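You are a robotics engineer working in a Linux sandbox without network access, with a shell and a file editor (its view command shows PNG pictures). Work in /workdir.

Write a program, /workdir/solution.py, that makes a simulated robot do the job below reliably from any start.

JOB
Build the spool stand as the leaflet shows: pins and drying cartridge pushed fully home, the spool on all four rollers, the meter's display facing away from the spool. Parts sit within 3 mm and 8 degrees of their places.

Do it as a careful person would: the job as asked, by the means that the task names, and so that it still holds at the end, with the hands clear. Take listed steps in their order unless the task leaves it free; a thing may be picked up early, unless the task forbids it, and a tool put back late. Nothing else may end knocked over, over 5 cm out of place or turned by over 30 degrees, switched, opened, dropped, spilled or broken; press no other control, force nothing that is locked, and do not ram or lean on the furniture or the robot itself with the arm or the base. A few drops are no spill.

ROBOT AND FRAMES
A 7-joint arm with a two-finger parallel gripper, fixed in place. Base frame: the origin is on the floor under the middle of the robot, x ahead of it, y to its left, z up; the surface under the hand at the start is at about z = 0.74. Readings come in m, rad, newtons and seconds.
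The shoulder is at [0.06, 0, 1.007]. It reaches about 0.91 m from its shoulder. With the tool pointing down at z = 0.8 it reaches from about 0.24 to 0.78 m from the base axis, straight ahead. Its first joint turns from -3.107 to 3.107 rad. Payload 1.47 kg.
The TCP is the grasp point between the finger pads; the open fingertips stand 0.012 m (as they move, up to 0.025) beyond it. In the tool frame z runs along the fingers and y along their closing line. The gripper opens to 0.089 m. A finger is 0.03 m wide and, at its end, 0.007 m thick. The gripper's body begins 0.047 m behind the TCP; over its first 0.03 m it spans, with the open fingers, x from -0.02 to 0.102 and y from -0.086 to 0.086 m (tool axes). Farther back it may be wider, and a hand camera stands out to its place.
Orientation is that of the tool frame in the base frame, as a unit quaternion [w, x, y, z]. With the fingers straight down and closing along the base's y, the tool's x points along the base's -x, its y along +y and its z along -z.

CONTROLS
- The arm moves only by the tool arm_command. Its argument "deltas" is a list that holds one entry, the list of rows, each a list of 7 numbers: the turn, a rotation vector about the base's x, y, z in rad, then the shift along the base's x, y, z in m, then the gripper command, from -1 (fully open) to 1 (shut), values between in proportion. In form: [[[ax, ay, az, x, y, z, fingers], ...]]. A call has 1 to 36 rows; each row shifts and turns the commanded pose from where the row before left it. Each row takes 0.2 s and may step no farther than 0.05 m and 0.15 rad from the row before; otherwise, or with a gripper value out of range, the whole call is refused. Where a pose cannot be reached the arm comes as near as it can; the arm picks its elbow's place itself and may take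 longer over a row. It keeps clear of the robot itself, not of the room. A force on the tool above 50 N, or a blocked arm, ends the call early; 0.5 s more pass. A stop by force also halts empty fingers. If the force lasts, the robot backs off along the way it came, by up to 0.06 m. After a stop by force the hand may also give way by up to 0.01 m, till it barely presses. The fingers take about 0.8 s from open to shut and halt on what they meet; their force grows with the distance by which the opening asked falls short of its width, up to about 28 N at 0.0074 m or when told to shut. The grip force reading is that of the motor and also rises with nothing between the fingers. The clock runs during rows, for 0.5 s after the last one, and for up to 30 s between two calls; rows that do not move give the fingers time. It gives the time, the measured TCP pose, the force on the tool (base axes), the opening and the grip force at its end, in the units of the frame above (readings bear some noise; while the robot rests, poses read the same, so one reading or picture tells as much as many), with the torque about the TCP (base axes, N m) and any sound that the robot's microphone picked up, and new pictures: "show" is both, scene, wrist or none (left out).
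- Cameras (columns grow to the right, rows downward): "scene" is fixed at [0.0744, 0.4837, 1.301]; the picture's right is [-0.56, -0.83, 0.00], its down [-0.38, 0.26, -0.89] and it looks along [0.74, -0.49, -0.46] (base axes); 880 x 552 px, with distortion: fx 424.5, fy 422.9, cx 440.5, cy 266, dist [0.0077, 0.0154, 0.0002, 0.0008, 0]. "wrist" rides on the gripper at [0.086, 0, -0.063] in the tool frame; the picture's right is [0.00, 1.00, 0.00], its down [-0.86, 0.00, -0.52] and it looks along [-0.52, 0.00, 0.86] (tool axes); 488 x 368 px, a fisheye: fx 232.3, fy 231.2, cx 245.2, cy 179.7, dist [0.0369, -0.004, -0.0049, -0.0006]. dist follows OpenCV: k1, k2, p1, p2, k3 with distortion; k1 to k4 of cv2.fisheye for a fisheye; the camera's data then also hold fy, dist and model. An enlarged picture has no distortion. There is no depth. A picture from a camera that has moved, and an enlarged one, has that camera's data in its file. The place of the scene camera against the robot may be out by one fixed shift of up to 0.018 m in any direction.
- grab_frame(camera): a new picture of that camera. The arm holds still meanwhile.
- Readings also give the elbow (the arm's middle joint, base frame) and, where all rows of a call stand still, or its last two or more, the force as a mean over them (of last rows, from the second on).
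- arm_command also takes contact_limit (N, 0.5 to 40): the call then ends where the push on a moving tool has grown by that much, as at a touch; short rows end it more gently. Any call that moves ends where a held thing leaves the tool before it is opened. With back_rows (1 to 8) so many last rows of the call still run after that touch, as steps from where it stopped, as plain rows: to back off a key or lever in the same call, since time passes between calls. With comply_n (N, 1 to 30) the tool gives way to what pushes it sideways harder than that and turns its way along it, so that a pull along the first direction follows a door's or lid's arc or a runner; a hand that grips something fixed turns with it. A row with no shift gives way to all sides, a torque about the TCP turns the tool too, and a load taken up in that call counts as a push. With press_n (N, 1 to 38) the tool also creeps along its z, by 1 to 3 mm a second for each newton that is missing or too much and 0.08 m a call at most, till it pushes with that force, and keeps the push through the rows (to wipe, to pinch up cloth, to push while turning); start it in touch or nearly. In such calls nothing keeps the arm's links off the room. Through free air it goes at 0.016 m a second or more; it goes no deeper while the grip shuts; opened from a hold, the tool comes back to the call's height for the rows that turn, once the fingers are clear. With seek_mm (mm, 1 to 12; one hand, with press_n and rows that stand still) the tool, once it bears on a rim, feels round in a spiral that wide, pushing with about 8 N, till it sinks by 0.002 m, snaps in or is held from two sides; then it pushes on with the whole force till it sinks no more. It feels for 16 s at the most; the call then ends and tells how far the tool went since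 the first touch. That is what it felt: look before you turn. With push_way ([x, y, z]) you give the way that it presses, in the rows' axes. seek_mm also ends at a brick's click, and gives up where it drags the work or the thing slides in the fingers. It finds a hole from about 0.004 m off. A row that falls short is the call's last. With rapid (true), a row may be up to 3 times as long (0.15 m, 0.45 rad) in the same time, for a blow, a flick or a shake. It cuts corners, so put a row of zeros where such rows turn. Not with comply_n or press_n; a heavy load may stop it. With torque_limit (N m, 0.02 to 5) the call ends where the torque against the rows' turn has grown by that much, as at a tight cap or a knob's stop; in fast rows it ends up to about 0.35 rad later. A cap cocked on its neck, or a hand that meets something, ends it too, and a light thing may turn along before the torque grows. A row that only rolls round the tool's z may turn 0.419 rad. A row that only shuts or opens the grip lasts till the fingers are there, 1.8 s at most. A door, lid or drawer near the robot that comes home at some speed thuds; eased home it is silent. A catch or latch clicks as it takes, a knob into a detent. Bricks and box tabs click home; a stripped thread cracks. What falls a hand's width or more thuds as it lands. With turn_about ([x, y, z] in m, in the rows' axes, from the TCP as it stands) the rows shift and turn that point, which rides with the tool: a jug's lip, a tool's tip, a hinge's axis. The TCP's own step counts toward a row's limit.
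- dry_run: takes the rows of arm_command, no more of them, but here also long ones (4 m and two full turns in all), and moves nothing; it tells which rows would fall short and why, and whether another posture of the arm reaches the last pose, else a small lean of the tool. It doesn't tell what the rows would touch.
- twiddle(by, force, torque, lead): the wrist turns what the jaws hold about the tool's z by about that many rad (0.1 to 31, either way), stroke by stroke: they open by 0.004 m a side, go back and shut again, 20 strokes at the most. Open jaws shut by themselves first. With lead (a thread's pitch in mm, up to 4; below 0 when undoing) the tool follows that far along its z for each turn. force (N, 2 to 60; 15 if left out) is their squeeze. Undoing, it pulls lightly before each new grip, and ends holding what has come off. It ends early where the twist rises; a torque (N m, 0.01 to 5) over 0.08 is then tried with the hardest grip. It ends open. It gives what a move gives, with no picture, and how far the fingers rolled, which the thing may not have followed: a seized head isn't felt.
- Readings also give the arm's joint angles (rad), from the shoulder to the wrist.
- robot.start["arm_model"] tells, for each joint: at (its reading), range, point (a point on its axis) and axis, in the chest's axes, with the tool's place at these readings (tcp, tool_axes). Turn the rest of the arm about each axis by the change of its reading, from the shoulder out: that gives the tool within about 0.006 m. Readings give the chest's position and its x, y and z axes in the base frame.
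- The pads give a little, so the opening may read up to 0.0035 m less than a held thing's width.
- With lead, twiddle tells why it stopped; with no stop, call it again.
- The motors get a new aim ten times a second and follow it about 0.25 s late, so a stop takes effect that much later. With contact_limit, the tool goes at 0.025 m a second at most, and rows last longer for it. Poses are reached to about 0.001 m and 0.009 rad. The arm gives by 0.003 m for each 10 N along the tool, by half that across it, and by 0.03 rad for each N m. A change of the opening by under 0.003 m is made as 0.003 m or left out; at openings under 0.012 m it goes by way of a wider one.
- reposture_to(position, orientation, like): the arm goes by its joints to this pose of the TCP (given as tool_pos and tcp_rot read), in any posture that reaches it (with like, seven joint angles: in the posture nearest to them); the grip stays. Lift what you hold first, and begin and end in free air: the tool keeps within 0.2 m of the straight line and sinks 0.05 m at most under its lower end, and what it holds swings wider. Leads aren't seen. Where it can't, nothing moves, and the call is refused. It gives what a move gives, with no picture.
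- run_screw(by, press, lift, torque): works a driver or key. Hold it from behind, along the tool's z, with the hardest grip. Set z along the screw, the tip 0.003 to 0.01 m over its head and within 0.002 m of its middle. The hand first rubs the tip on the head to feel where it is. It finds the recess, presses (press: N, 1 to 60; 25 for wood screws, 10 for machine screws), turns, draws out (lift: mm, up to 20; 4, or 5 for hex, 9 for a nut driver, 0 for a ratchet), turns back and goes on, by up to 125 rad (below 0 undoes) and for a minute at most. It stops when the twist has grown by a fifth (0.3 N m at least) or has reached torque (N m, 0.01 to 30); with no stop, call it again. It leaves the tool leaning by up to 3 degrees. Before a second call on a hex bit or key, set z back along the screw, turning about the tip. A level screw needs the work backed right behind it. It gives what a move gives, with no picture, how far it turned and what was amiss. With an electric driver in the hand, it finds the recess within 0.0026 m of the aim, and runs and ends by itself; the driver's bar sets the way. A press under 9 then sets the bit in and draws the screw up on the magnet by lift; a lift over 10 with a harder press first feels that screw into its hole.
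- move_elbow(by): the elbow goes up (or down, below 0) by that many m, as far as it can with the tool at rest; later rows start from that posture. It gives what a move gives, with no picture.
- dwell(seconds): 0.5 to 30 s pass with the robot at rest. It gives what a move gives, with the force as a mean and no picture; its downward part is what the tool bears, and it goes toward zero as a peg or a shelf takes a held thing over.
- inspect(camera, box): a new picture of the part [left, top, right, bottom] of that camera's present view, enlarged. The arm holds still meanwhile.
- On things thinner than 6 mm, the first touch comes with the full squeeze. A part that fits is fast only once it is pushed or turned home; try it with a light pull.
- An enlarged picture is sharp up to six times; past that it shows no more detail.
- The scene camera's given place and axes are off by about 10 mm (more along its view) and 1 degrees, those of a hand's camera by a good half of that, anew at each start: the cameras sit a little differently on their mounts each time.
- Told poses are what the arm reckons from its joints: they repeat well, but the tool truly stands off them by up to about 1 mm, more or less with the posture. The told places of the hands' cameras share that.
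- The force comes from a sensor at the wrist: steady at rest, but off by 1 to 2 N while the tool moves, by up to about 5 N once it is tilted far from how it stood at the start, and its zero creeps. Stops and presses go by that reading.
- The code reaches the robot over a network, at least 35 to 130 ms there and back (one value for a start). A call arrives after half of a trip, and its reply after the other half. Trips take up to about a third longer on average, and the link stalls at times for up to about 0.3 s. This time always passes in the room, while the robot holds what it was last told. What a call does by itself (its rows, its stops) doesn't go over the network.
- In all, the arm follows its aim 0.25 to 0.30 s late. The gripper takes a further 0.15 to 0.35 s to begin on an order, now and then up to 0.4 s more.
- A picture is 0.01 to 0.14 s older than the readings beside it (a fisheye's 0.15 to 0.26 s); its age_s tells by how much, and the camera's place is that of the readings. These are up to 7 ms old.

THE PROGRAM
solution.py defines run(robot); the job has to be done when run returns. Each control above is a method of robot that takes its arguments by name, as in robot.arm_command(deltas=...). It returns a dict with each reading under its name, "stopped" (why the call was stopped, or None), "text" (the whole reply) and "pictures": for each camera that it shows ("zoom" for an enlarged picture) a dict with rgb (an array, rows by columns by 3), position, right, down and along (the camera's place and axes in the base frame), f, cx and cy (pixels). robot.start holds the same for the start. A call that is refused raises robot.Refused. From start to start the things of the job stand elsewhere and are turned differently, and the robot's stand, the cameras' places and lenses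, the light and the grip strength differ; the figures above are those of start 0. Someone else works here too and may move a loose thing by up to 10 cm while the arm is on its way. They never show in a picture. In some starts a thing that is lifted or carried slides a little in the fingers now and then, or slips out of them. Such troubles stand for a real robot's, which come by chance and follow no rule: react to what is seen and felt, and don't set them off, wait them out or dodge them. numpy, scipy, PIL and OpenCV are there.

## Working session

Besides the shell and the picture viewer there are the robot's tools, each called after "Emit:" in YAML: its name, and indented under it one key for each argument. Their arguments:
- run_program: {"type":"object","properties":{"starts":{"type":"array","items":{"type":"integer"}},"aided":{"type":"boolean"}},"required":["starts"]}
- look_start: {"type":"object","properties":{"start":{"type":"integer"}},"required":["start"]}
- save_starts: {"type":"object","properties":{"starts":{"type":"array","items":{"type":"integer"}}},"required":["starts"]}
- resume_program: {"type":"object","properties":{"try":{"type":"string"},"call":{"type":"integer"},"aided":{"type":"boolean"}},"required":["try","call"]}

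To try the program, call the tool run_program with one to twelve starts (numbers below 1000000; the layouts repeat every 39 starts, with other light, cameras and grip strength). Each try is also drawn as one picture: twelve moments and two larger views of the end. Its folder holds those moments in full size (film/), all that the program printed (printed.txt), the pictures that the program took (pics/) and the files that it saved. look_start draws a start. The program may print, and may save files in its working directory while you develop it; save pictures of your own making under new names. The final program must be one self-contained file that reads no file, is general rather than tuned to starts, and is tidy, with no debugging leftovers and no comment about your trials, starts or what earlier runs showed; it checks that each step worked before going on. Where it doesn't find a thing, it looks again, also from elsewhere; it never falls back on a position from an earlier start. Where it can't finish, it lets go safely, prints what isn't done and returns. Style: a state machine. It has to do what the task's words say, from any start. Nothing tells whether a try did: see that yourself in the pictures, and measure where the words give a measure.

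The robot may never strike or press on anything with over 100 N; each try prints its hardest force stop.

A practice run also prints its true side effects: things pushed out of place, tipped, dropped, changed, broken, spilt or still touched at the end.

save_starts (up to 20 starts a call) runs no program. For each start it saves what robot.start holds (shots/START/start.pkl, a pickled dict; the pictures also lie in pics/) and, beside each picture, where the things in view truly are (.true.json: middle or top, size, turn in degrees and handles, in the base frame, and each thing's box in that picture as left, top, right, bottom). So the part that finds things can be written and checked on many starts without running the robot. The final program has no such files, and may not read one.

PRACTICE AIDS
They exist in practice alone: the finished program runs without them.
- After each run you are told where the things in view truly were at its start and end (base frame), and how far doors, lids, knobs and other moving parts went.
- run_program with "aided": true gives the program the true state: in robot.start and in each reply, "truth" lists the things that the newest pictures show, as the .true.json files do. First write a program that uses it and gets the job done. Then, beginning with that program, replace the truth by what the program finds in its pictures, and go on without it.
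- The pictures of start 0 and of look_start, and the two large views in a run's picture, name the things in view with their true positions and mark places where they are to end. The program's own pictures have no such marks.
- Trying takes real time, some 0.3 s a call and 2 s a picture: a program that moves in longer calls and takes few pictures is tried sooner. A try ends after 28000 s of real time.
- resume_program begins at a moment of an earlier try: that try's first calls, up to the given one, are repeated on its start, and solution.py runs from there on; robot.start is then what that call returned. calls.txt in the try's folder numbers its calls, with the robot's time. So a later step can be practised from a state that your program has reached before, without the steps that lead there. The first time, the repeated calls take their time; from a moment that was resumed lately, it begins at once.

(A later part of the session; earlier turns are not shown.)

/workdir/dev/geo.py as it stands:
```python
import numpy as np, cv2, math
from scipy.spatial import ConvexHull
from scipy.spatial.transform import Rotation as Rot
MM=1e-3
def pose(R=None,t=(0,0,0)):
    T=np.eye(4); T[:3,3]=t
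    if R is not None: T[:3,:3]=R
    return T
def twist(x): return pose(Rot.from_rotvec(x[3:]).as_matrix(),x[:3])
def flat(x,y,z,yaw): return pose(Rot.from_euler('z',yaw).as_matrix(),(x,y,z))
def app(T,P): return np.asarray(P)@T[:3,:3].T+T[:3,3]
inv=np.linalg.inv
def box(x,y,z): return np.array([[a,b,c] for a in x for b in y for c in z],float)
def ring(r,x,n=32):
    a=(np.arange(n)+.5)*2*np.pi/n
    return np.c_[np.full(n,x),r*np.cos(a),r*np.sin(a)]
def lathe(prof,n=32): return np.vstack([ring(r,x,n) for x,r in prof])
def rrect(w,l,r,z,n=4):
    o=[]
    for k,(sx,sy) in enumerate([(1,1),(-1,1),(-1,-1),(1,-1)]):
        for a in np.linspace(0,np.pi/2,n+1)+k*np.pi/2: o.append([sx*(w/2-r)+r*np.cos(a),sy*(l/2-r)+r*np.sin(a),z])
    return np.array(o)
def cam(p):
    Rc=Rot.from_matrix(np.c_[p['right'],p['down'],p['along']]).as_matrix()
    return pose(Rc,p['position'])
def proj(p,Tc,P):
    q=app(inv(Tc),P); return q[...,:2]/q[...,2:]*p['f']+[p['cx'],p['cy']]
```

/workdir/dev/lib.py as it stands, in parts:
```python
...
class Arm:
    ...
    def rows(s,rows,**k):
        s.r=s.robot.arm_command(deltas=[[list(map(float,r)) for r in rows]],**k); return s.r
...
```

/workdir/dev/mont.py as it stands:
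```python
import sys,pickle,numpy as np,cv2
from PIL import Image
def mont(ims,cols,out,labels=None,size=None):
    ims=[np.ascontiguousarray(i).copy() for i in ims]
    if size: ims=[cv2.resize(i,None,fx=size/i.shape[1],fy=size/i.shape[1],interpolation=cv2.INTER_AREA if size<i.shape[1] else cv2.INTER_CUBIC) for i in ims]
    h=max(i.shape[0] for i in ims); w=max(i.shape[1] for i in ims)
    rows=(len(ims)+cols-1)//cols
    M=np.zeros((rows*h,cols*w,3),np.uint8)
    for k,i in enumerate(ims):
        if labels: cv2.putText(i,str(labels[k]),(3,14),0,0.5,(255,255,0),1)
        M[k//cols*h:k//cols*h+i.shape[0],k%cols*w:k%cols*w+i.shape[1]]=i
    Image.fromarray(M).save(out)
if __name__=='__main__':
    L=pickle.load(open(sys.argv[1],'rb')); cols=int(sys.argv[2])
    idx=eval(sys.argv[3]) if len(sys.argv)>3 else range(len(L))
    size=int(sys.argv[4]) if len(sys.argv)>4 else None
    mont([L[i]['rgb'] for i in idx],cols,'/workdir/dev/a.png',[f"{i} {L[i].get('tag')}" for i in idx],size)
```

```bash
cd /workdir; cat >> dev/geo.py <<'E'
class Shape:
    def __init__(s,solids,lines=(),step=1.5):
        s.planes=[]; s.verts=[]; s.tones=[]; rows=[]
        for tone,pts in solids:
            h=ConvexHull(pts); eq=h.equations
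            s.planes.append(np.unique(np.round(eq,5),axis=0)*[1,1,1,MM]); s.verts.append(pts[h.vertices]*MM); s.tones.append(tone)
            for i,nb in enumerate(h.neighbors):
                for k,j in enumerate(nb):
                    if j>i and eq[i,:3]@eq[j,:3]<0.99999:
                        a,b=pts[np.delete(h.simplices[i],k)]
                        rows.append((a,b,eq[i,:3],eq[j,:3],eq[i,:3]@eq[j,:3]<0.85,tone))
        for pts,n in lines:
            for a,b in zip(pts,np.roll(pts,-1,0)): rows.append((a,b,np.array(n,float),np.array(n,float),True,-1))
        a,b,n0,n1,cr,tone=[np.array(c) for c in zip(*rows)]
        L=np.linalg.norm(b-a,axis=1); n=np.maximum(1,np.round(L/step)).astype(int)
        e=np.repeat(np.arange(len(L)),n); f=(np.concatenate([np.arange(k) for k in n])+.5)/n[e]
        s.P=(a[e]+(b-a)[e]*f[:,None])*MM; s.T=((b-a)/L[:,None])[e]; s.N0=n0[e]; s.N1=n1[e]; s.crease=cr[e]; s.tone=tone[e]; s.len=(L/n)[e]*MM
    def hides(s,P,c,eps=1e-4):
        hid=np.zeros(len(P),bool); D=c-P
        for pl in s.planes:
            v=P@pl[:,:3].T+pl[:,3]+eps; d=D@pl[:,:3].T
            with np.errstate(all='ignore'): t=-v/d
            lo=np.where(d<0,t,0).max(1); hi=np.where(d>=0,t,1).min(1)
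            hid|=np.maximum(lo,0)<np.minimum(hi,1)
        return hid
    def edges(s,c):
        d=c-s.P; f0=(d*s.N0).sum(1)>0; f1=(d*s.N1).sum(1)>0
        i=np.flatnonzero((f0!=f1)|(s.crease&f0&f1))
        i=i[~s.hides(s.P[i],c)]
        return i,(f0!=f1)[i]
def overlay(p,Tc,items,k=2):
    im=cv2.resize(p['rgb'],None,fx=k,fy=k,interpolation=cv2.INTER_CUBIC)
    for sh,T in items:
        i,sil=sh.edges(app(inv(T),Tc[:3,3]))
        for u,q in zip(proj(p,Tc,app(T,sh.P[i])),sil):
            if abs(u).max()<5000: cv2.circle(im,tuple(np.round(((u+.5)*k-.5)*16).astype(int)),14,(255,0,255) if q else (0,255,255),-1,cv2.LINE_AA,4)
    return im
def profiles(img,u,n,reach):
    s=np.arange(-reach-1,reach+1.01,.5); t=np.c_[-n[:,1],n[:,0]]
    acc=0
    for o in(-1.5,0,1.5):
        xy=(u+t*o)[:,None]+n[:,None]*s[None,:,None]
        acc=acc+cv2.remap(img,xy[...,0].astype(np.float32),xy[...,1].astype(np.float32),cv2.INTER_LINEAR,borderMode=cv2.BORDER_REPLICATE)
    return s,acc/3
def find_edges(img,u,n,reach,floor):
    s,pr=profiles(img,u,n,reach)
    g=np.linalg.norm(pr[:,2:]-pr[:,:-2],axis=2); s=s[1:-1]
    a,b,c=g[:,:-2],g[:,1:-1],g[:,2:]; s=s[1:-1]
    peak=(b>=a)&(b>c)&(b>floor)
    sc=np.where(peak,np.sqrt(b)*np.exp(-.5*(s/(.7*reach))**2),0); k=sc.argmax(1); r=np.arange(len(u))
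    off=s[k]+.25*((a-c)/np.minimum(a-2*b+c,-1e-6))[r,k]
    return off,np.where(sc[r,k]>0,b[r,k],0)
E
cat > dev/parts.py <<'E'
from geo import *
BLUE,ORANGE,YELLOW,GREEN,BLACK,RED,WHITE,STEEL=range(8)
DB=dict(zt=8.,zb=3.,ch=.8,cr=12.,W=120.,L=200.,y0=-14.,y1=62.,xi0=8.5,xi1=13.5,xo0=27.,xo1=33.,za=43.,rr=9.,hb=11.,ht=7.,rh=4.5,ro=5.5,zs=36.,
        mx=28.,my=-75.,mw=30.5,ml=17.,mz=16.,gx=-30.,gy=-76.,gw=25.,gl=18.5,gz=20.,wall=2.)
def base(d):
    g=type('o',(),d); S=[];Ln=[]
    S.append((BLUE,np.vstack([rrect(g.W-2*g.ch,g.L-2*g.ch,g.cr-g.ch,g.zt),rrect(g.W,g.L,g.cr,g.zt-g.ch),rrect(g.W,g.L,g.cr,g.zb)])))
    for y in(g.y0,g.y1):
        for s in(-1,1):
            for x0,x1 in((g.xi0,g.xi1),(g.xo0,g.xo1)):
                S.append((BLUE,lathe([(s*x0,g.rr),(s*x1,g.rr)],24)+[0,y,g.za]))
                S.append((BLUE,np.vstack([box((s*x0,s*x1),(y-g.hb,y+g.hb),(g.zt,)),box((s*x0,s*x1),(y-g.ht,y+g.ht),(g.zs,))])))
            for x,n,r in((g.xi0,-1,g.rh),(g.xi1,1,g.rh),(g.xo0,-1,g.rh),(g.xo1,1,g.ro)):
                Ln.append((ring(r,s*x,16)+[0,y,g.za],(s*n,0,0)))
    for x,y,w,l,z in((g.mx,g.my,g.mw,g.ml,g.mz),(g.gx,g.gy,g.gw,g.gl,g.gz)):
        S.append((BLUE,box((x-w/2,x+w/2),(y-l/2,y+l/2),(g.zt,z))))
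        a,b=w/2-g.wall,l/2-g.wall
        Ln.append((np.array([[x-a,y-b,z],[x+a,y-b,z],[x+a,y+b,z],[x-a,y+b,z]]),(0,0,1)))
    return Shape(S,Ln)
E
cat > dev/fitdims.py <<'E'
import sys,pickle; sys.path.insert(0,'/workdir/dev')
from parts import *
from mont import mont
def prep(p): return cv2.GaussianBlur(np.sqrt(p['rgb'].astype(np.float32))*16,(0,0),.7)
def joint(views,make,D,free,T,dT,cal,calfree,reaches,viewsig=(3e-4,1e-3),verbose=True,off=None):
    """T object pose; dT list of free twist idx (world frame about object); cal 6-vector"""
    D=dict(D); imgs=[prep(p) for p in views]; nv=len(views)
    off=np.zeros((nv,6)) if off is None else off.copy()
    for reach in reaches:
        sh=make(D); der=[]
        for k in free:
            d=dict(D); d[k]+=.02; s2=make(d)
            from scipy.spatial import cKDTree
            dist,j=cKDTree(np.c_[s2.P,np.abs(s2.T)*2e-3,(s2.N0+s2.N1)*2e-3]).query(np.c_[sh.P,np.abs(sh.T)*2e-3,(sh.N0+sh.N1)*2e-3])
            der.append(np.where((dist<1e-4)[:,None],(s2.P[j]-sh.P)/.02,0))
        npar=len(free)+12+6*nv; H=np.zeros((npar,npar)); g=np.zeros(npar); allr=[]
        for vi,(p,img) in enumerate(zip(views,imgs)):
            Tc=cam(p)@twist(cal)@twist(off[vi]); i,sil=sh.edges(app(inv(T),Tc[:3,3]))
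            P=app(T,sh.P[i]); u=proj(p,Tc,P); t=proj(p,Tc,P+1e-4*sh.T[i]@T[:3,:3].T)-u; ln=np.linalg.norm(t,axis=1)
            ok=(u>8).all(1)&(u<np.array(img.shape[1::-1])-8).all(1)&(ln>.03*1e-3*p['f']/.2)
            i,P,u,t,ln=i[ok],P[ok],u[ok],t[ok],ln[ok]; n=np.c_[t[:,1],-t[:,0]]/ln[:,None]
            if len(i)<10: continue
            pxmm=p['f']/np.linalg.norm(P.mean(0)-Tc[:3,3])*1e-3
            rp=max(1.5,round(reach*pxmm*2)/2)
            r,st=find_edges(img,u,n,rp,1.5)
            w=np.minimum(st/6,1)/(1+(r/(.35*rp))**2)**2*sh.len[i]/1.5e-3/.5**2
            J=np.zeros((len(i),npar))
            for k,dk in enumerate(der): J[:,k]=((proj(p,Tc,P+.01*dk[i]@T[:3,:3].T)-u)*n).sum(1)/.01
            for k in range(6):
                e=np.zeros(6); e[k]=1e-5
                T2=T.copy(); T2[:3,:3]=twist(e)[:3,:3]@T[:3,:3]; T2[:3,3]+=e[:3]
                J[:,len(free)+k]=((proj(p,Tc,app(T2,sh.P[i]))-u)*n).sum(1)/1e-5
                J[:,len(free)+6+k]=J[:,len(free)+12+6*vi+k]=((proj(p,Tc@twist(e),P)-u)*n).sum(1)/1e-5
            H+=J.T@(J*w[:,None]); g+=J.T@(w*r); allr.append(np.median(np.abs(r[st>3]))/pxmm)
        pr=np.r_[np.full(len(free),1/1.**2),[1/.01**2 if k in dT else 1e16 for k in range(6)],np.full(6,1/.02**2 if calfree else 1e16),np.tile(np.repeat(1/np.array(viewsig)**2,3),nv)*30]
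        g[len(free)+12:]-=pr[len(free)+12:]*off.ravel()
        x=np.linalg.solve(H+np.diag(pr),g)
        for k,name in enumerate(free): D[name]+=x[k]
        e=x[len(free):len(free)+6]; T=T.copy(); T[:3,:3]=twist(e)[:3,:3]@T[:3,:3]; T[:3,3]+=e[:3]
        cal=cal+x[len(free)+6:len(free)+12]; off+=x[len(free)+12:].reshape(-1,6)
        if verbose: print(reach,'med %.3f mm'%np.mean(allr),np.round(T[:3,3],4),np.round(Rot.from_matrix(T[:3,:3]).as_euler('xyz',True),2),np.round(cal*1e3,2))
    return D,T,cal,off
def show(views,make,D,T,cal,off,cols=3,k=1.3,out='/workdir/dev/a.png'):
    sh=make(D); mont([overlay(p,cam(p)@twist(cal)@twist(o),[(sh,T)],k) for p,o in zip(views,off)],cols,out)
E
cat > dev/t1.py <<'E'
from fitdims import *
L=pickle.load(open('/workdir/runs/007_start0/log.pkl','rb'))
V=[p for p in L if p['tag'] in('base','basetop')]+[L[7],L[16],L[32]]
T=flat(.468,-.073,.74,np.radians(-93)); cal=np.zeros(6)
D,T,cal,off=joint(V,base,DB,[],T,[0,1,5],cal,True,[10,8,6,5,4,3,2,2],viewsig=(1e-4,3e-4))
pickle.dump((D,T,cal,off),open('/workdir/dev/s1.pkl','wb'))
idx=[0,1,2,4,13,12]
show([V[i] for i in idx],base,D,T,cal,off[idx])
E
cd dev; time python3 t1.py
```

```text
10 med 2.843 mm [ 0.4681 -0.073   0.74  ] [ -0.    -0.   -93.32] [  2.47   3.16   0.1   15.69 -14.47   5.45]
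8 med 1.831 mm [ 0.4682 -0.0731  0.74  ] [ -0.    -0.   -93.31] [  2.32   3.72   0.81  20.35 -17.11   7.11]
6 med 1.158 mm [ 0.4682 -0.0732  0.74  ] [ -0.    -0.   -93.29] [  1.23   2.99   1.27  18.92 -14.74   8.22]
5 med 0.890 mm [ 0.4683 -0.0733  0.74  ] [ -0.   -0.  -93.3] [  0.25   2.09   1.53  16.24 -12.08   9.28]
4 med 0.750 mm [ 0.4683 -0.0734  0.74  ] [ -0.    -0.   -93.34] [ -0.33   1.31   1.66  13.73 -10.48  10.29]
3 med 0.644 mm [ 0.4682 -0.0734  0.74  ] [ -0.   -0.  -93.4] [-0.59  0.74  1.74 11.79 -9.81 11.47]
2 med 0.539 mm [ 0.4682 -0.0735  0.74  ] [ -0.    -0.   -93.45] [-0.65  0.43  1.77 10.7  -9.75 12.48]
2 med 0.544 mm [ 0.4682 -0.0735  0.74  ] [ -0.    -0.   -93.47] [-0.73  0.22  1.81 10.01 -9.55 12.93]
real	0m4.655s
user	0m7.189s
sys	0m0.299s
```

View /workdir/dev/a.png

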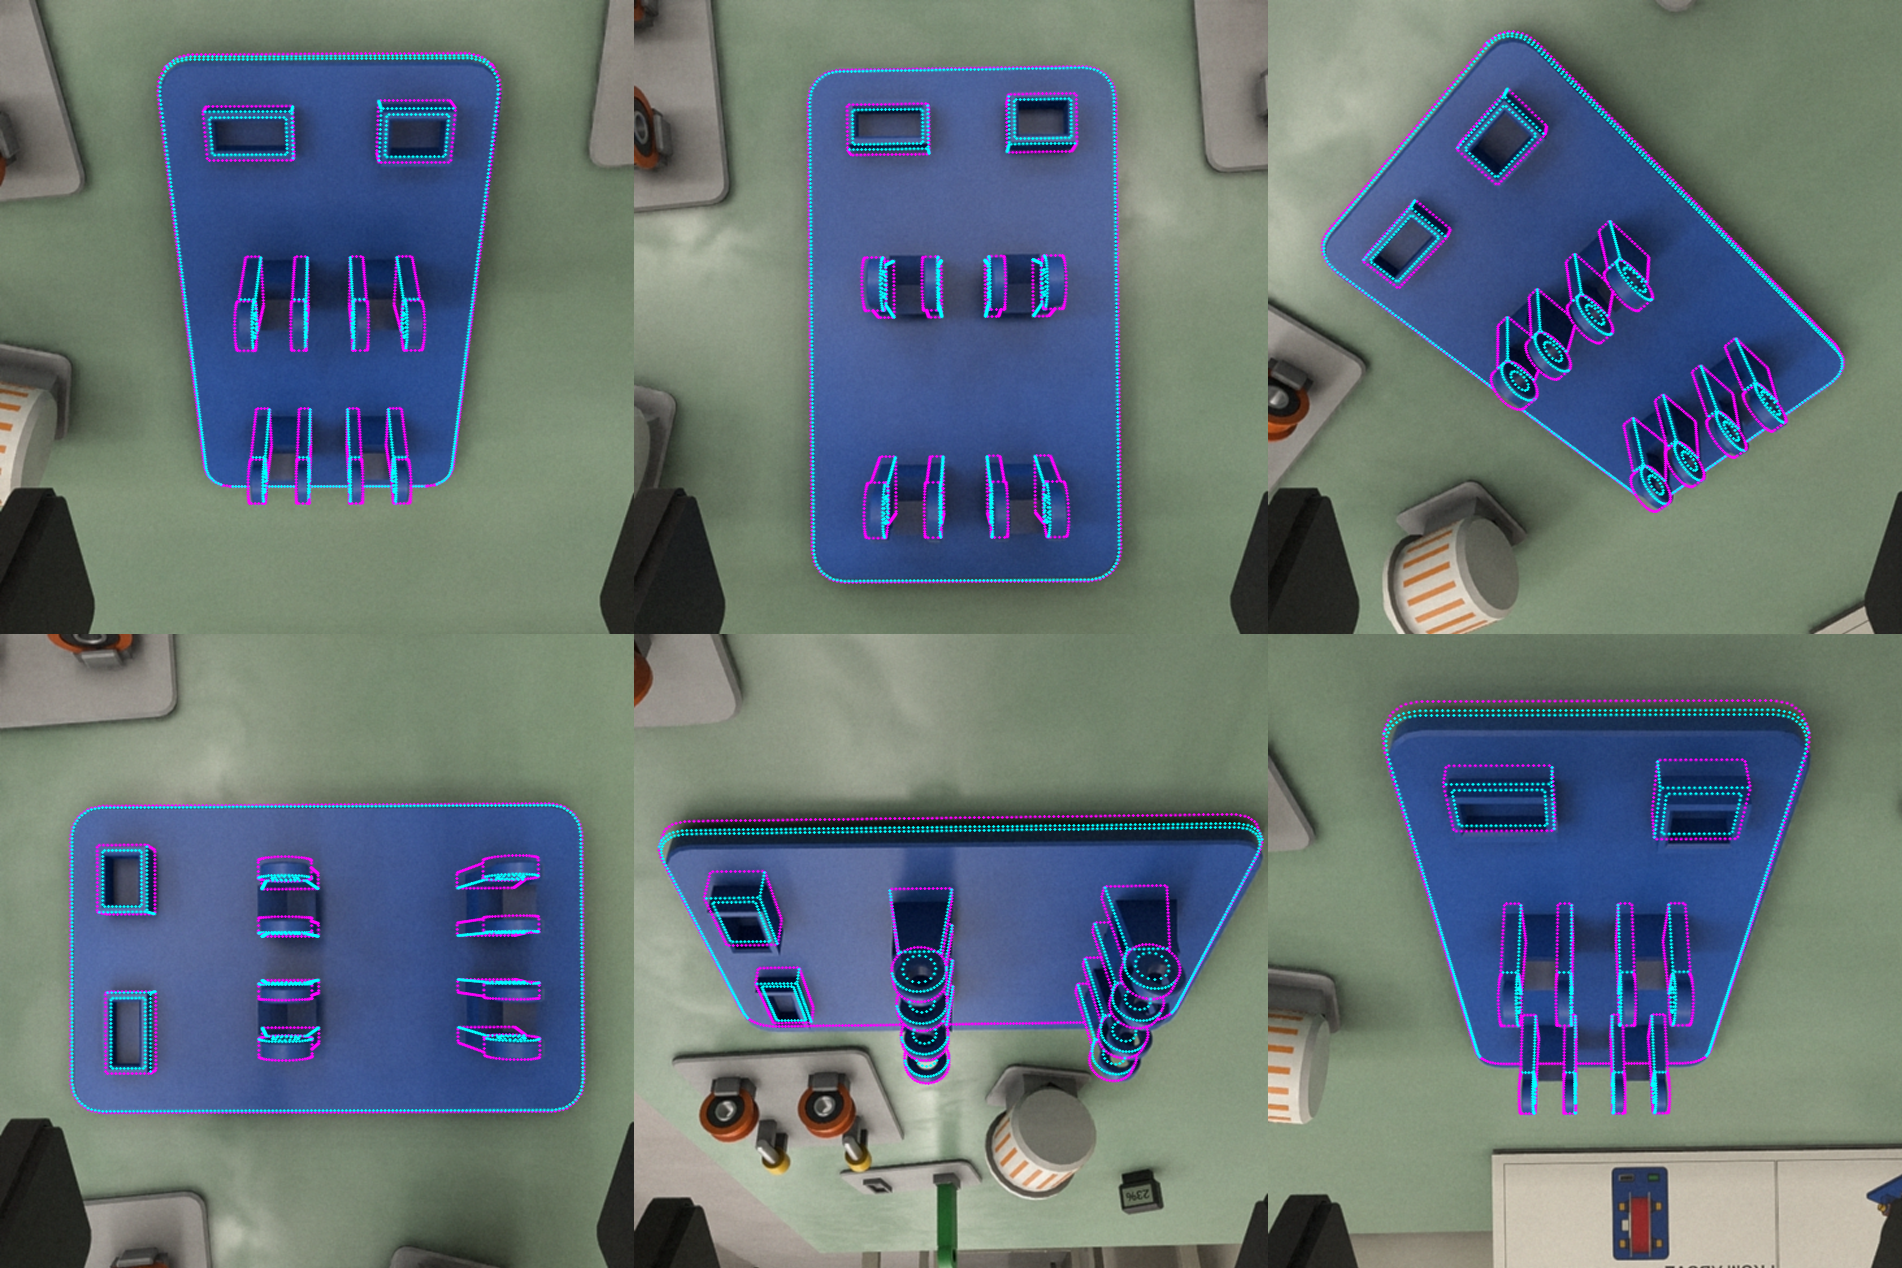

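```bash
cd /workdir/dev; cat > t1.py <<'E'
from fitdims import *
L=pickle.load(open('/workdir/runs/007_start0/log.pkl','rb'))
V=[p for p in L if p['tag'] in('base','basetop')]+[L[7],L[16],L[32]]
T=flat(.4682,-.0735,.74,np.radians(-93.4)); cal=np.array([-2,-2,2,0,-5,13])*1e-3
D=dict(DB); D.update(zt=12,zb=6,mz=19,gz=23)
D,T,cal,off=joint(V,base,D,['zt','mz','gz'],T,[0,1,5],cal,True,[4,4,3,3,3,3,2,2,2,2],viewsig=(1e-4,3e-4))
print({k:round(v,2) for k,v in D.items()})
free=[k for k in D if k not in('W','L','rr','zs')]
D,T,cal,off=joint(V,base,D,free,T,[0,1,5],cal,True,[2,2,2,1.5,1.5,1.5,1,1,1,1],viewsig=(3e-4,1e-3),off=off)
print({k:round(float(v),2) for k,v in D.items()}); print(np.round(off*1e3,2))
pickle.dump((D,T,cal,off),open('/workdir/dev/s1.pkl','wb'))
idx=[0,1,2,4,13,12]
show([V[i] for i in idx],base,D,T,cal,off[idx])
E
time python3 t1.py
```

```text
4 med 0.952 mm [ 0.4682 -0.0736  0.74  ] [ -0.   -0.  -93.3] [-2.48 -2.42  0.83 -1.23 -3.65 10.77]
4 med 0.737 mm [ 0.4682 -0.0737  0.74  ] [ -0.    -0.   -93.18] [-2.85 -2.73  0.03 -2.16 -2.59  8.34]
3 med 0.563 mm [ 0.4682 -0.0737  0.74  ] [ -0.    -0.   -93.12] [-3.05 -2.92 -0.42 -2.79 -2.03  7.21]
3 med 0.535 mm [ 0.4681 -0.0738  0.74  ] [ -0.    -0.   -93.11] [-3.17 -3.09 -0.77 -3.32 -1.73  6.79]
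3 med 0.521 mm [ 0.4681 -0.0738  0.74  ] [ -0.    -0.   -93.11] [-3.27 -3.26 -1.06 -3.92 -1.46  6.8 ]
3 med 0.504 mm [ 0.4681 -0.0738  0.74  ] [ -0.    -0.   -93.11] [-3.37 -3.39 -1.27 -4.35 -1.18  6.79]
2 med 0.434 mm [ 0.468  -0.0738  0.74  ] [ -0.   -0.  -93.1] [-3.43 -3.45 -1.39 -4.64 -0.99  6.69]
2 med 0.430 mm [ 0.468  -0.0738  0.74  ] [ -0.    -0.   -93.09] [-3.49 -3.5  -1.49 -4.82 -0.8   6.51]
2 med 0.425 mm [ 0.468  -0.0738  0.74  ] [ -0.    -0.   -93.08] [-3.55 -3.54 -1.57 -4.95 -0.62  6.39]
2 med 0.418 mm [ 0.468  -0.0738  0.74  ] [ -0.    -0.   -93.07] [-3.6  -3.57 -1.65 -5.06 -0.46  6.29]
{'zt': np.float64(11.52), 'zb': 6, 'ch': 0.8, 'cr': 12.0, 'W': 120.0, 'L': 200.0, 'y0': -14.0, 'y1': 62.0, 'xi0': 8.5, 'xi1': 13.5, 'xo0': 27.0, 'xo1': 33.0, 'za': 43.0, 'rr': 9.0, 'hb': 11.0, 'ht': 7.0, 'rh': 4.5, 'ro': 5.5, 'zs': 36.0, 'mx': 28.0, 'my': -75.0, 'mw': 30.5, 'ml': 17.0, 'mz': np.float64(19.06), 'gx': -30.0, 'gy': -76.0, 'gw': 25.0, 'gl': 18.5, 'gz': np.float64(22.27), 'wall': 2.0}
2 med 0.411 mm [ 0.468  -0.0738  0.74  ] [ -0.    -0.   -93.09] [-3.66 -3.69 -2.53 -5.51 -0.35  6.65]
2 med 0.336 mm [ 0.468  -0.0738  0.74  ] [ -0.   -0.  -93.1] [-3.76 -3.81 -3.07 -5.95 -0.1   7.08]
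2 med 0.279 mm [ 0.468  -0.0738  0.74  ] [ -0.    -0.   -93.12] [-3.87 -3.85 -3.24 -6.13  0.23  7.48]
1.5 med 0.231 mm [ 0.468  -0.0738  0.74  ] [  0.    -0.   -93.12] [-3.95 -3.83 -3.26 -6.13  0.5   7.73]
1.5 med 0.219 mm [ 0.468  -0.0738  0.74  ] [  0.    -0.   -93.13] [-4.   -3.83 -3.26 -6.13  0.61  7.98]
1.5 med 0.211 mm [ 0.468  -0.0738  0.74  ] [  0.     0.   -93.14] [-4.03 -3.84 -3.41 -6.18  0.69  8.19]
1 med 0.187 mm [ 0.468  -0.0738  0.74  ] [  0.     0.   -93.15] [-4.04 -3.83 -3.25 -6.18  0.71  8.39]
1 med 0.181 mm [ 0.468  -0.0738  0.74  ] [  0.     0.   -93.15] [-4.05 -3.83 -3.21 -6.18  0.74  8.47]
1 med 0.176 mm [ 0.468  -0.0737  0.74  ] [  0.     0.   -93.15] [-4.06 -3.82 -3.19 -6.15  0.79  8.51]
1 med 0.175 mm [ 0.468  -0.0737  0.74  ] [  0.     0.   -93.16] [-4.07 -3.81 -3.19 -6.14  0.82  8.56]
{'zt': 11.36, 'zb': 4.4, 'ch': -0.02, 'cr': 12.15, 'W': 120.0, 'L': 200.0, 'y0': -14.9, 'y1': 62.67, 'xi0': 9.11, 'xi1': 13.76, 'xo0': 27.27, 'xo1': 32.64, 'za': 43.43, 'rr': 9.0, 'hb': 10.96, 'ht': 6.99, 'rh': 4.74, 'ro': 5.09, 'zs': 36.0, 'mx': 28.14, 'my': -75.55, 'mw': 30.49, 'ml': 17.41, 'mz': 19.2, 'gx': -30.13, 'gy': -76.74, 'gw': 24.31, 'gl': 17.45, 'gz': 22.74, 'wall': 2.07}
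[[-0.03  0.15  0.14 -0.21 -0.02 -0.29]
 [ 0.05  0.09 -0.06 -0.31 -0.02 -0.43]
 [-0.09 -0.05  0.07  0.02 -0.29  0.05]
 [-0.03 -0.07  0.07  0.18 -0.12 -0.04]
 [ 0.03 -0.47 -0.37  1.22  0.25 -0.7 ]
 [ 0.04  0.04 -0.01 -0.29 -0.22 -0.02]
 [ 0.03 -0.08  0.27  0.04  0.09  0.14]
 [ 0.26  0.17  0.14 -0.41  1.09  0.25]
 [-0.14  0.06  0.01 -0.24 -0.18  0.41]
 [ 0.03 -0.1  -0.17  0.07  0.14  0.67]
 [ 0.04  0.14  0.11 -0.17 -0.03  0.07]
 [ 0.02  0.06  0.05 -0.14 -0.1  -0.15]
 [ 0.1  -0.03 -0.11  0.04  0.41 -0.12]
 [-0.11  0.06  0.14  0.13 -0.33 -0.18]
 [-0.2   0.04 -0.3   0.07 -0.68  0.33]]
real	0m13.380s
user	0m20.539s
sys	0m0.136s
```

```bash
cd /workdir/dev; cat > t2.py <<'E'
from fitdims import *
L=pickle.load(open('/workdir/runs/007_start0/log.pkl','rb'))
D,T,cal,off=pickle.load(open('/workdir/dev/s1.pkl','rb'))
V=L; D['ch']=0.8; D['zb']=4; D['zt']=12
free=[k for k in D if k not in('W','L','zs','ch')]
D,T,cal,off=joint(V,base,D,free,T,[0,1,5],cal,True,[1.5,1.5,1,1,1,1,.7,.7,.7,.5,.5,.5],viewsig=(4e-4,1.5e-3))
print({k:round(float(v),2) for k,v in D.items()})
pickle.dump((D,T,cal,off),open('/workdir/dev/s2.pkl','wb'))
idx=[6,11,12,13,14,15]
show([V[i] for i in idx],base,D,T,cal,off[idx])
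E
time python3 t2.py | tail -4
```

```text
0.5 med 0.130 mm [ 0.468  -0.0737  0.74  ] [  0.     0.   -93.13] [-4.21 -3.97 -3.44 -6.91  0.95  8.16]
0.5 med 0.127 mm [ 0.468  -0.0737  0.74  ] [  0.     0.   -93.13] [-4.23 -3.94 -3.47 -6.8   1.01  8.14]
0.5 med 0.126 mm [ 0.468  -0.0737  0.74  ] [  0.     0.   -93.13] [-4.24 -3.91 -3.5  -6.73  1.05  8.14]
{'zt': 12.45, 'zb': 4.44, 'ch': 0.8, 'cr': 12.1, 'W': 120.0, 'L': 200.0, 'y0': -15.05, 'y1': 62.86, 'xi0': 8.99, 'xi1': 13.9, 'xo0': 27.12, 'xo1': 32.97, 'za': 44.18, 'rr': 8.43, 'hb': 11.01, 'ht': 7.08, 'rh': 4.71, 'ro': 4.84, 'zs': 36.0, 'mx': 28.03, 'my': -75.11, 'mw': 30.64, 'ml': 16.95, 'mz': 20.42, 'gx': -30.08, 'gy': -76.24, 'gw': 24.6, 'gl': 16.99, 'gz': 24.41, 'wall': 2.02}
real	0m14.643s
user	0m21.965s
sys	0m0.202s
```

View /workdir/dev/a.png

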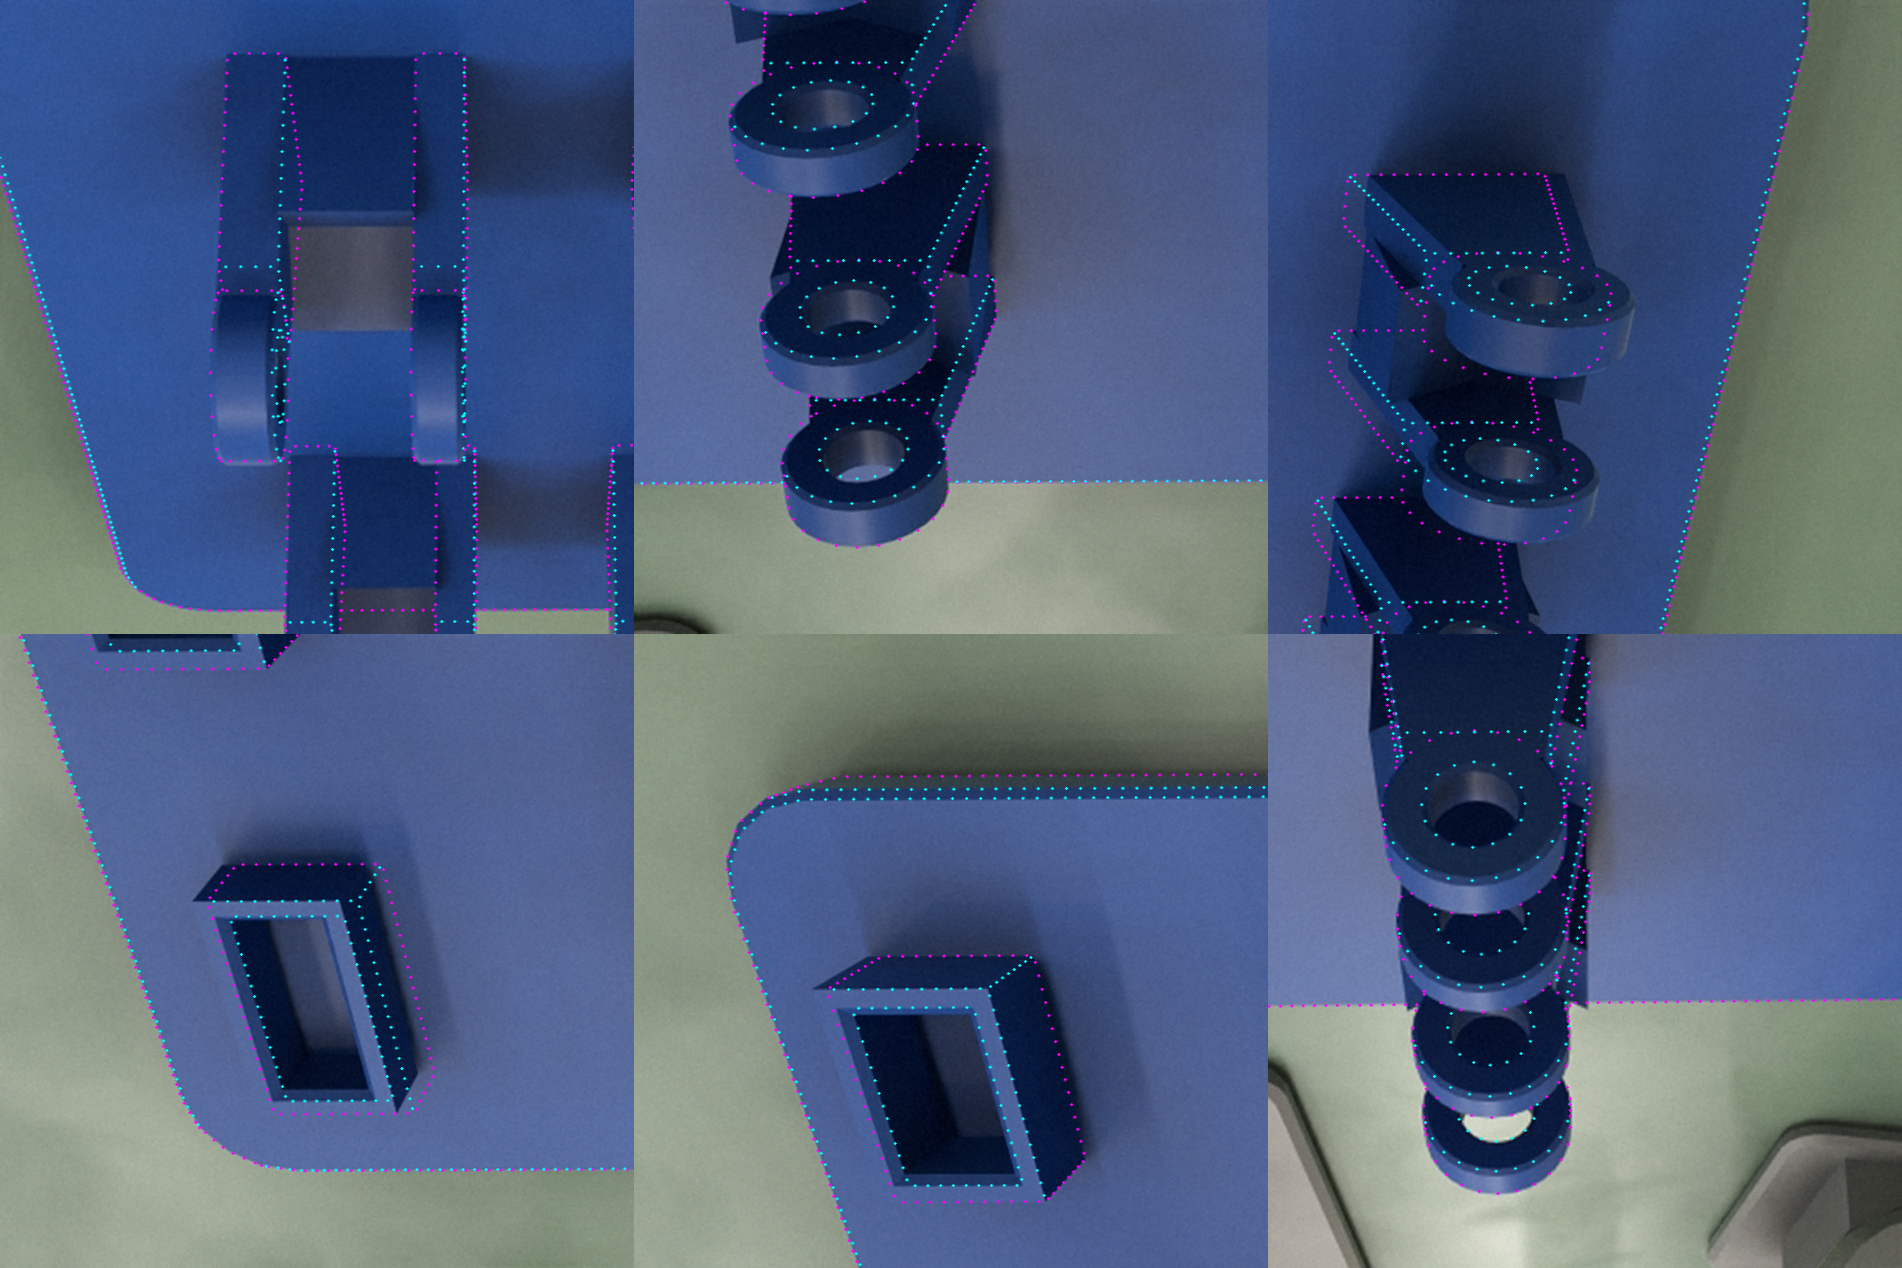

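```bash
cd /workdir/dev; python3 - <<'E'
s=open('parts.py').read()
s=s.replace("S.append((BLUE,lathe([(s*x0,g.rr),(s*x1,g.rr)],24)+[0,y,g.za]))","S.append((BLUE,lathe([(s*x0,g.rr-.6),(s*(x0+.6),g.rr),(s*(x1-.6),g.rr),(s*x1,g.rr-.6)],24)+[0,y,g.za]))")
s=s.replace("            for x,n,r in","            S.append((BLUE,box((s*g.xi1,s*g.xo0),(y-g.cw,y+g.cw),(g.zt,g.cz))))\n            for x,n,r in")
s=s.replace("wall=2.)","wall=2.,cw=11.,cz=33.)")
open('parts.py','w').write(s)
E
cat > t2.py <<'E'
from fitdims import *
L=pickle.load(open('/workdir/runs/007_start0/log.pkl','rb'))
D,T,cal,off=pickle.load(open('/workdir/dev/s2.pkl','rb'))
V=L; D.update(y0=-15,y1=65,my=-77,gy=-77,ml=16.6,gl=18.6,za=43.7,rr=8.5,zt=12,mz=20,gz=24,cw=11,cz=33,zs=38,ht=6.5,ro=5.5,ch=1)
D,T,cal,off=joint(V,base,D,[],T,[0,1,5],cal,True,[1.5,1.5,1,1],viewsig=(4e-4,1.5e-3))
free=[k for k in D if k not in('W','L','zs','ch')]
D,T,cal,off=joint(V,base,D,free,T,[0,1,5],cal,True,[1.5,1.5,1,1,1,1,.7,.7,.7,.5,.5,.5,.5,.5,.5],viewsig=(4e-4,1.5e-3),off=off)
print({k:round(float(v),2) for k,v in D.items()})
pickle.dump((D,T,cal,off),open('/workdir/dev/s3.pkl','wb'))
idx=[6,21,12,13,14,15]
show([V[i] for i in idx],base,D,T,cal,off[idx])
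E
time python3 t2.py | tail -4
```

```text
0.5 med 0.080 mm [ 0.468  -0.0736  0.74  ] [  0.    -0.   -93.14] [-4.25 -4.47 -2.47 -6.57  1.02  8.5 ]
0.5 med 0.080 mm [ 0.468  -0.0736  0.74  ] [  0.    -0.   -93.14] [-4.25 -4.45 -2.48 -6.55  1.03  8.49]
0.5 med 0.080 mm [ 0.468  -0.0736  0.74  ] [  0.    -0.   -93.14] [-4.25 -4.45 -2.49 -6.55  1.02  8.49]
{'zt': 11.51, 'zb': 3.52, 'ch': 1.0, 'cr': 12.11, 'W': 120.0, 'L': 200.0, 'y0': -15.01, 'y1': 64.97, 'xi0': 8.98, 'xi1': 13.91, 'xo0': 27.07, 'xo1': 32.99, 'za': 43.48, 'rr': 8.53, 'hb': 10.98, 'ht': 6.54, 'rh': 4.85, 'ro': 4.84, 'zs': 38.0, 'mx': 28.0, 'my': -77.01, 'mw': 30.61, 'ml': 16.66, 'mz': 19.47, 'gx': -30.01, 'gy': -76.99, 'gw': 24.62, 'gl': 18.64, 'gz': 23.49, 'wall': 2.06, 'cw': 10.5, 'cz': 30.81}
real	0m31.875s
user	0m49.330s
sys	0m0.584s
```

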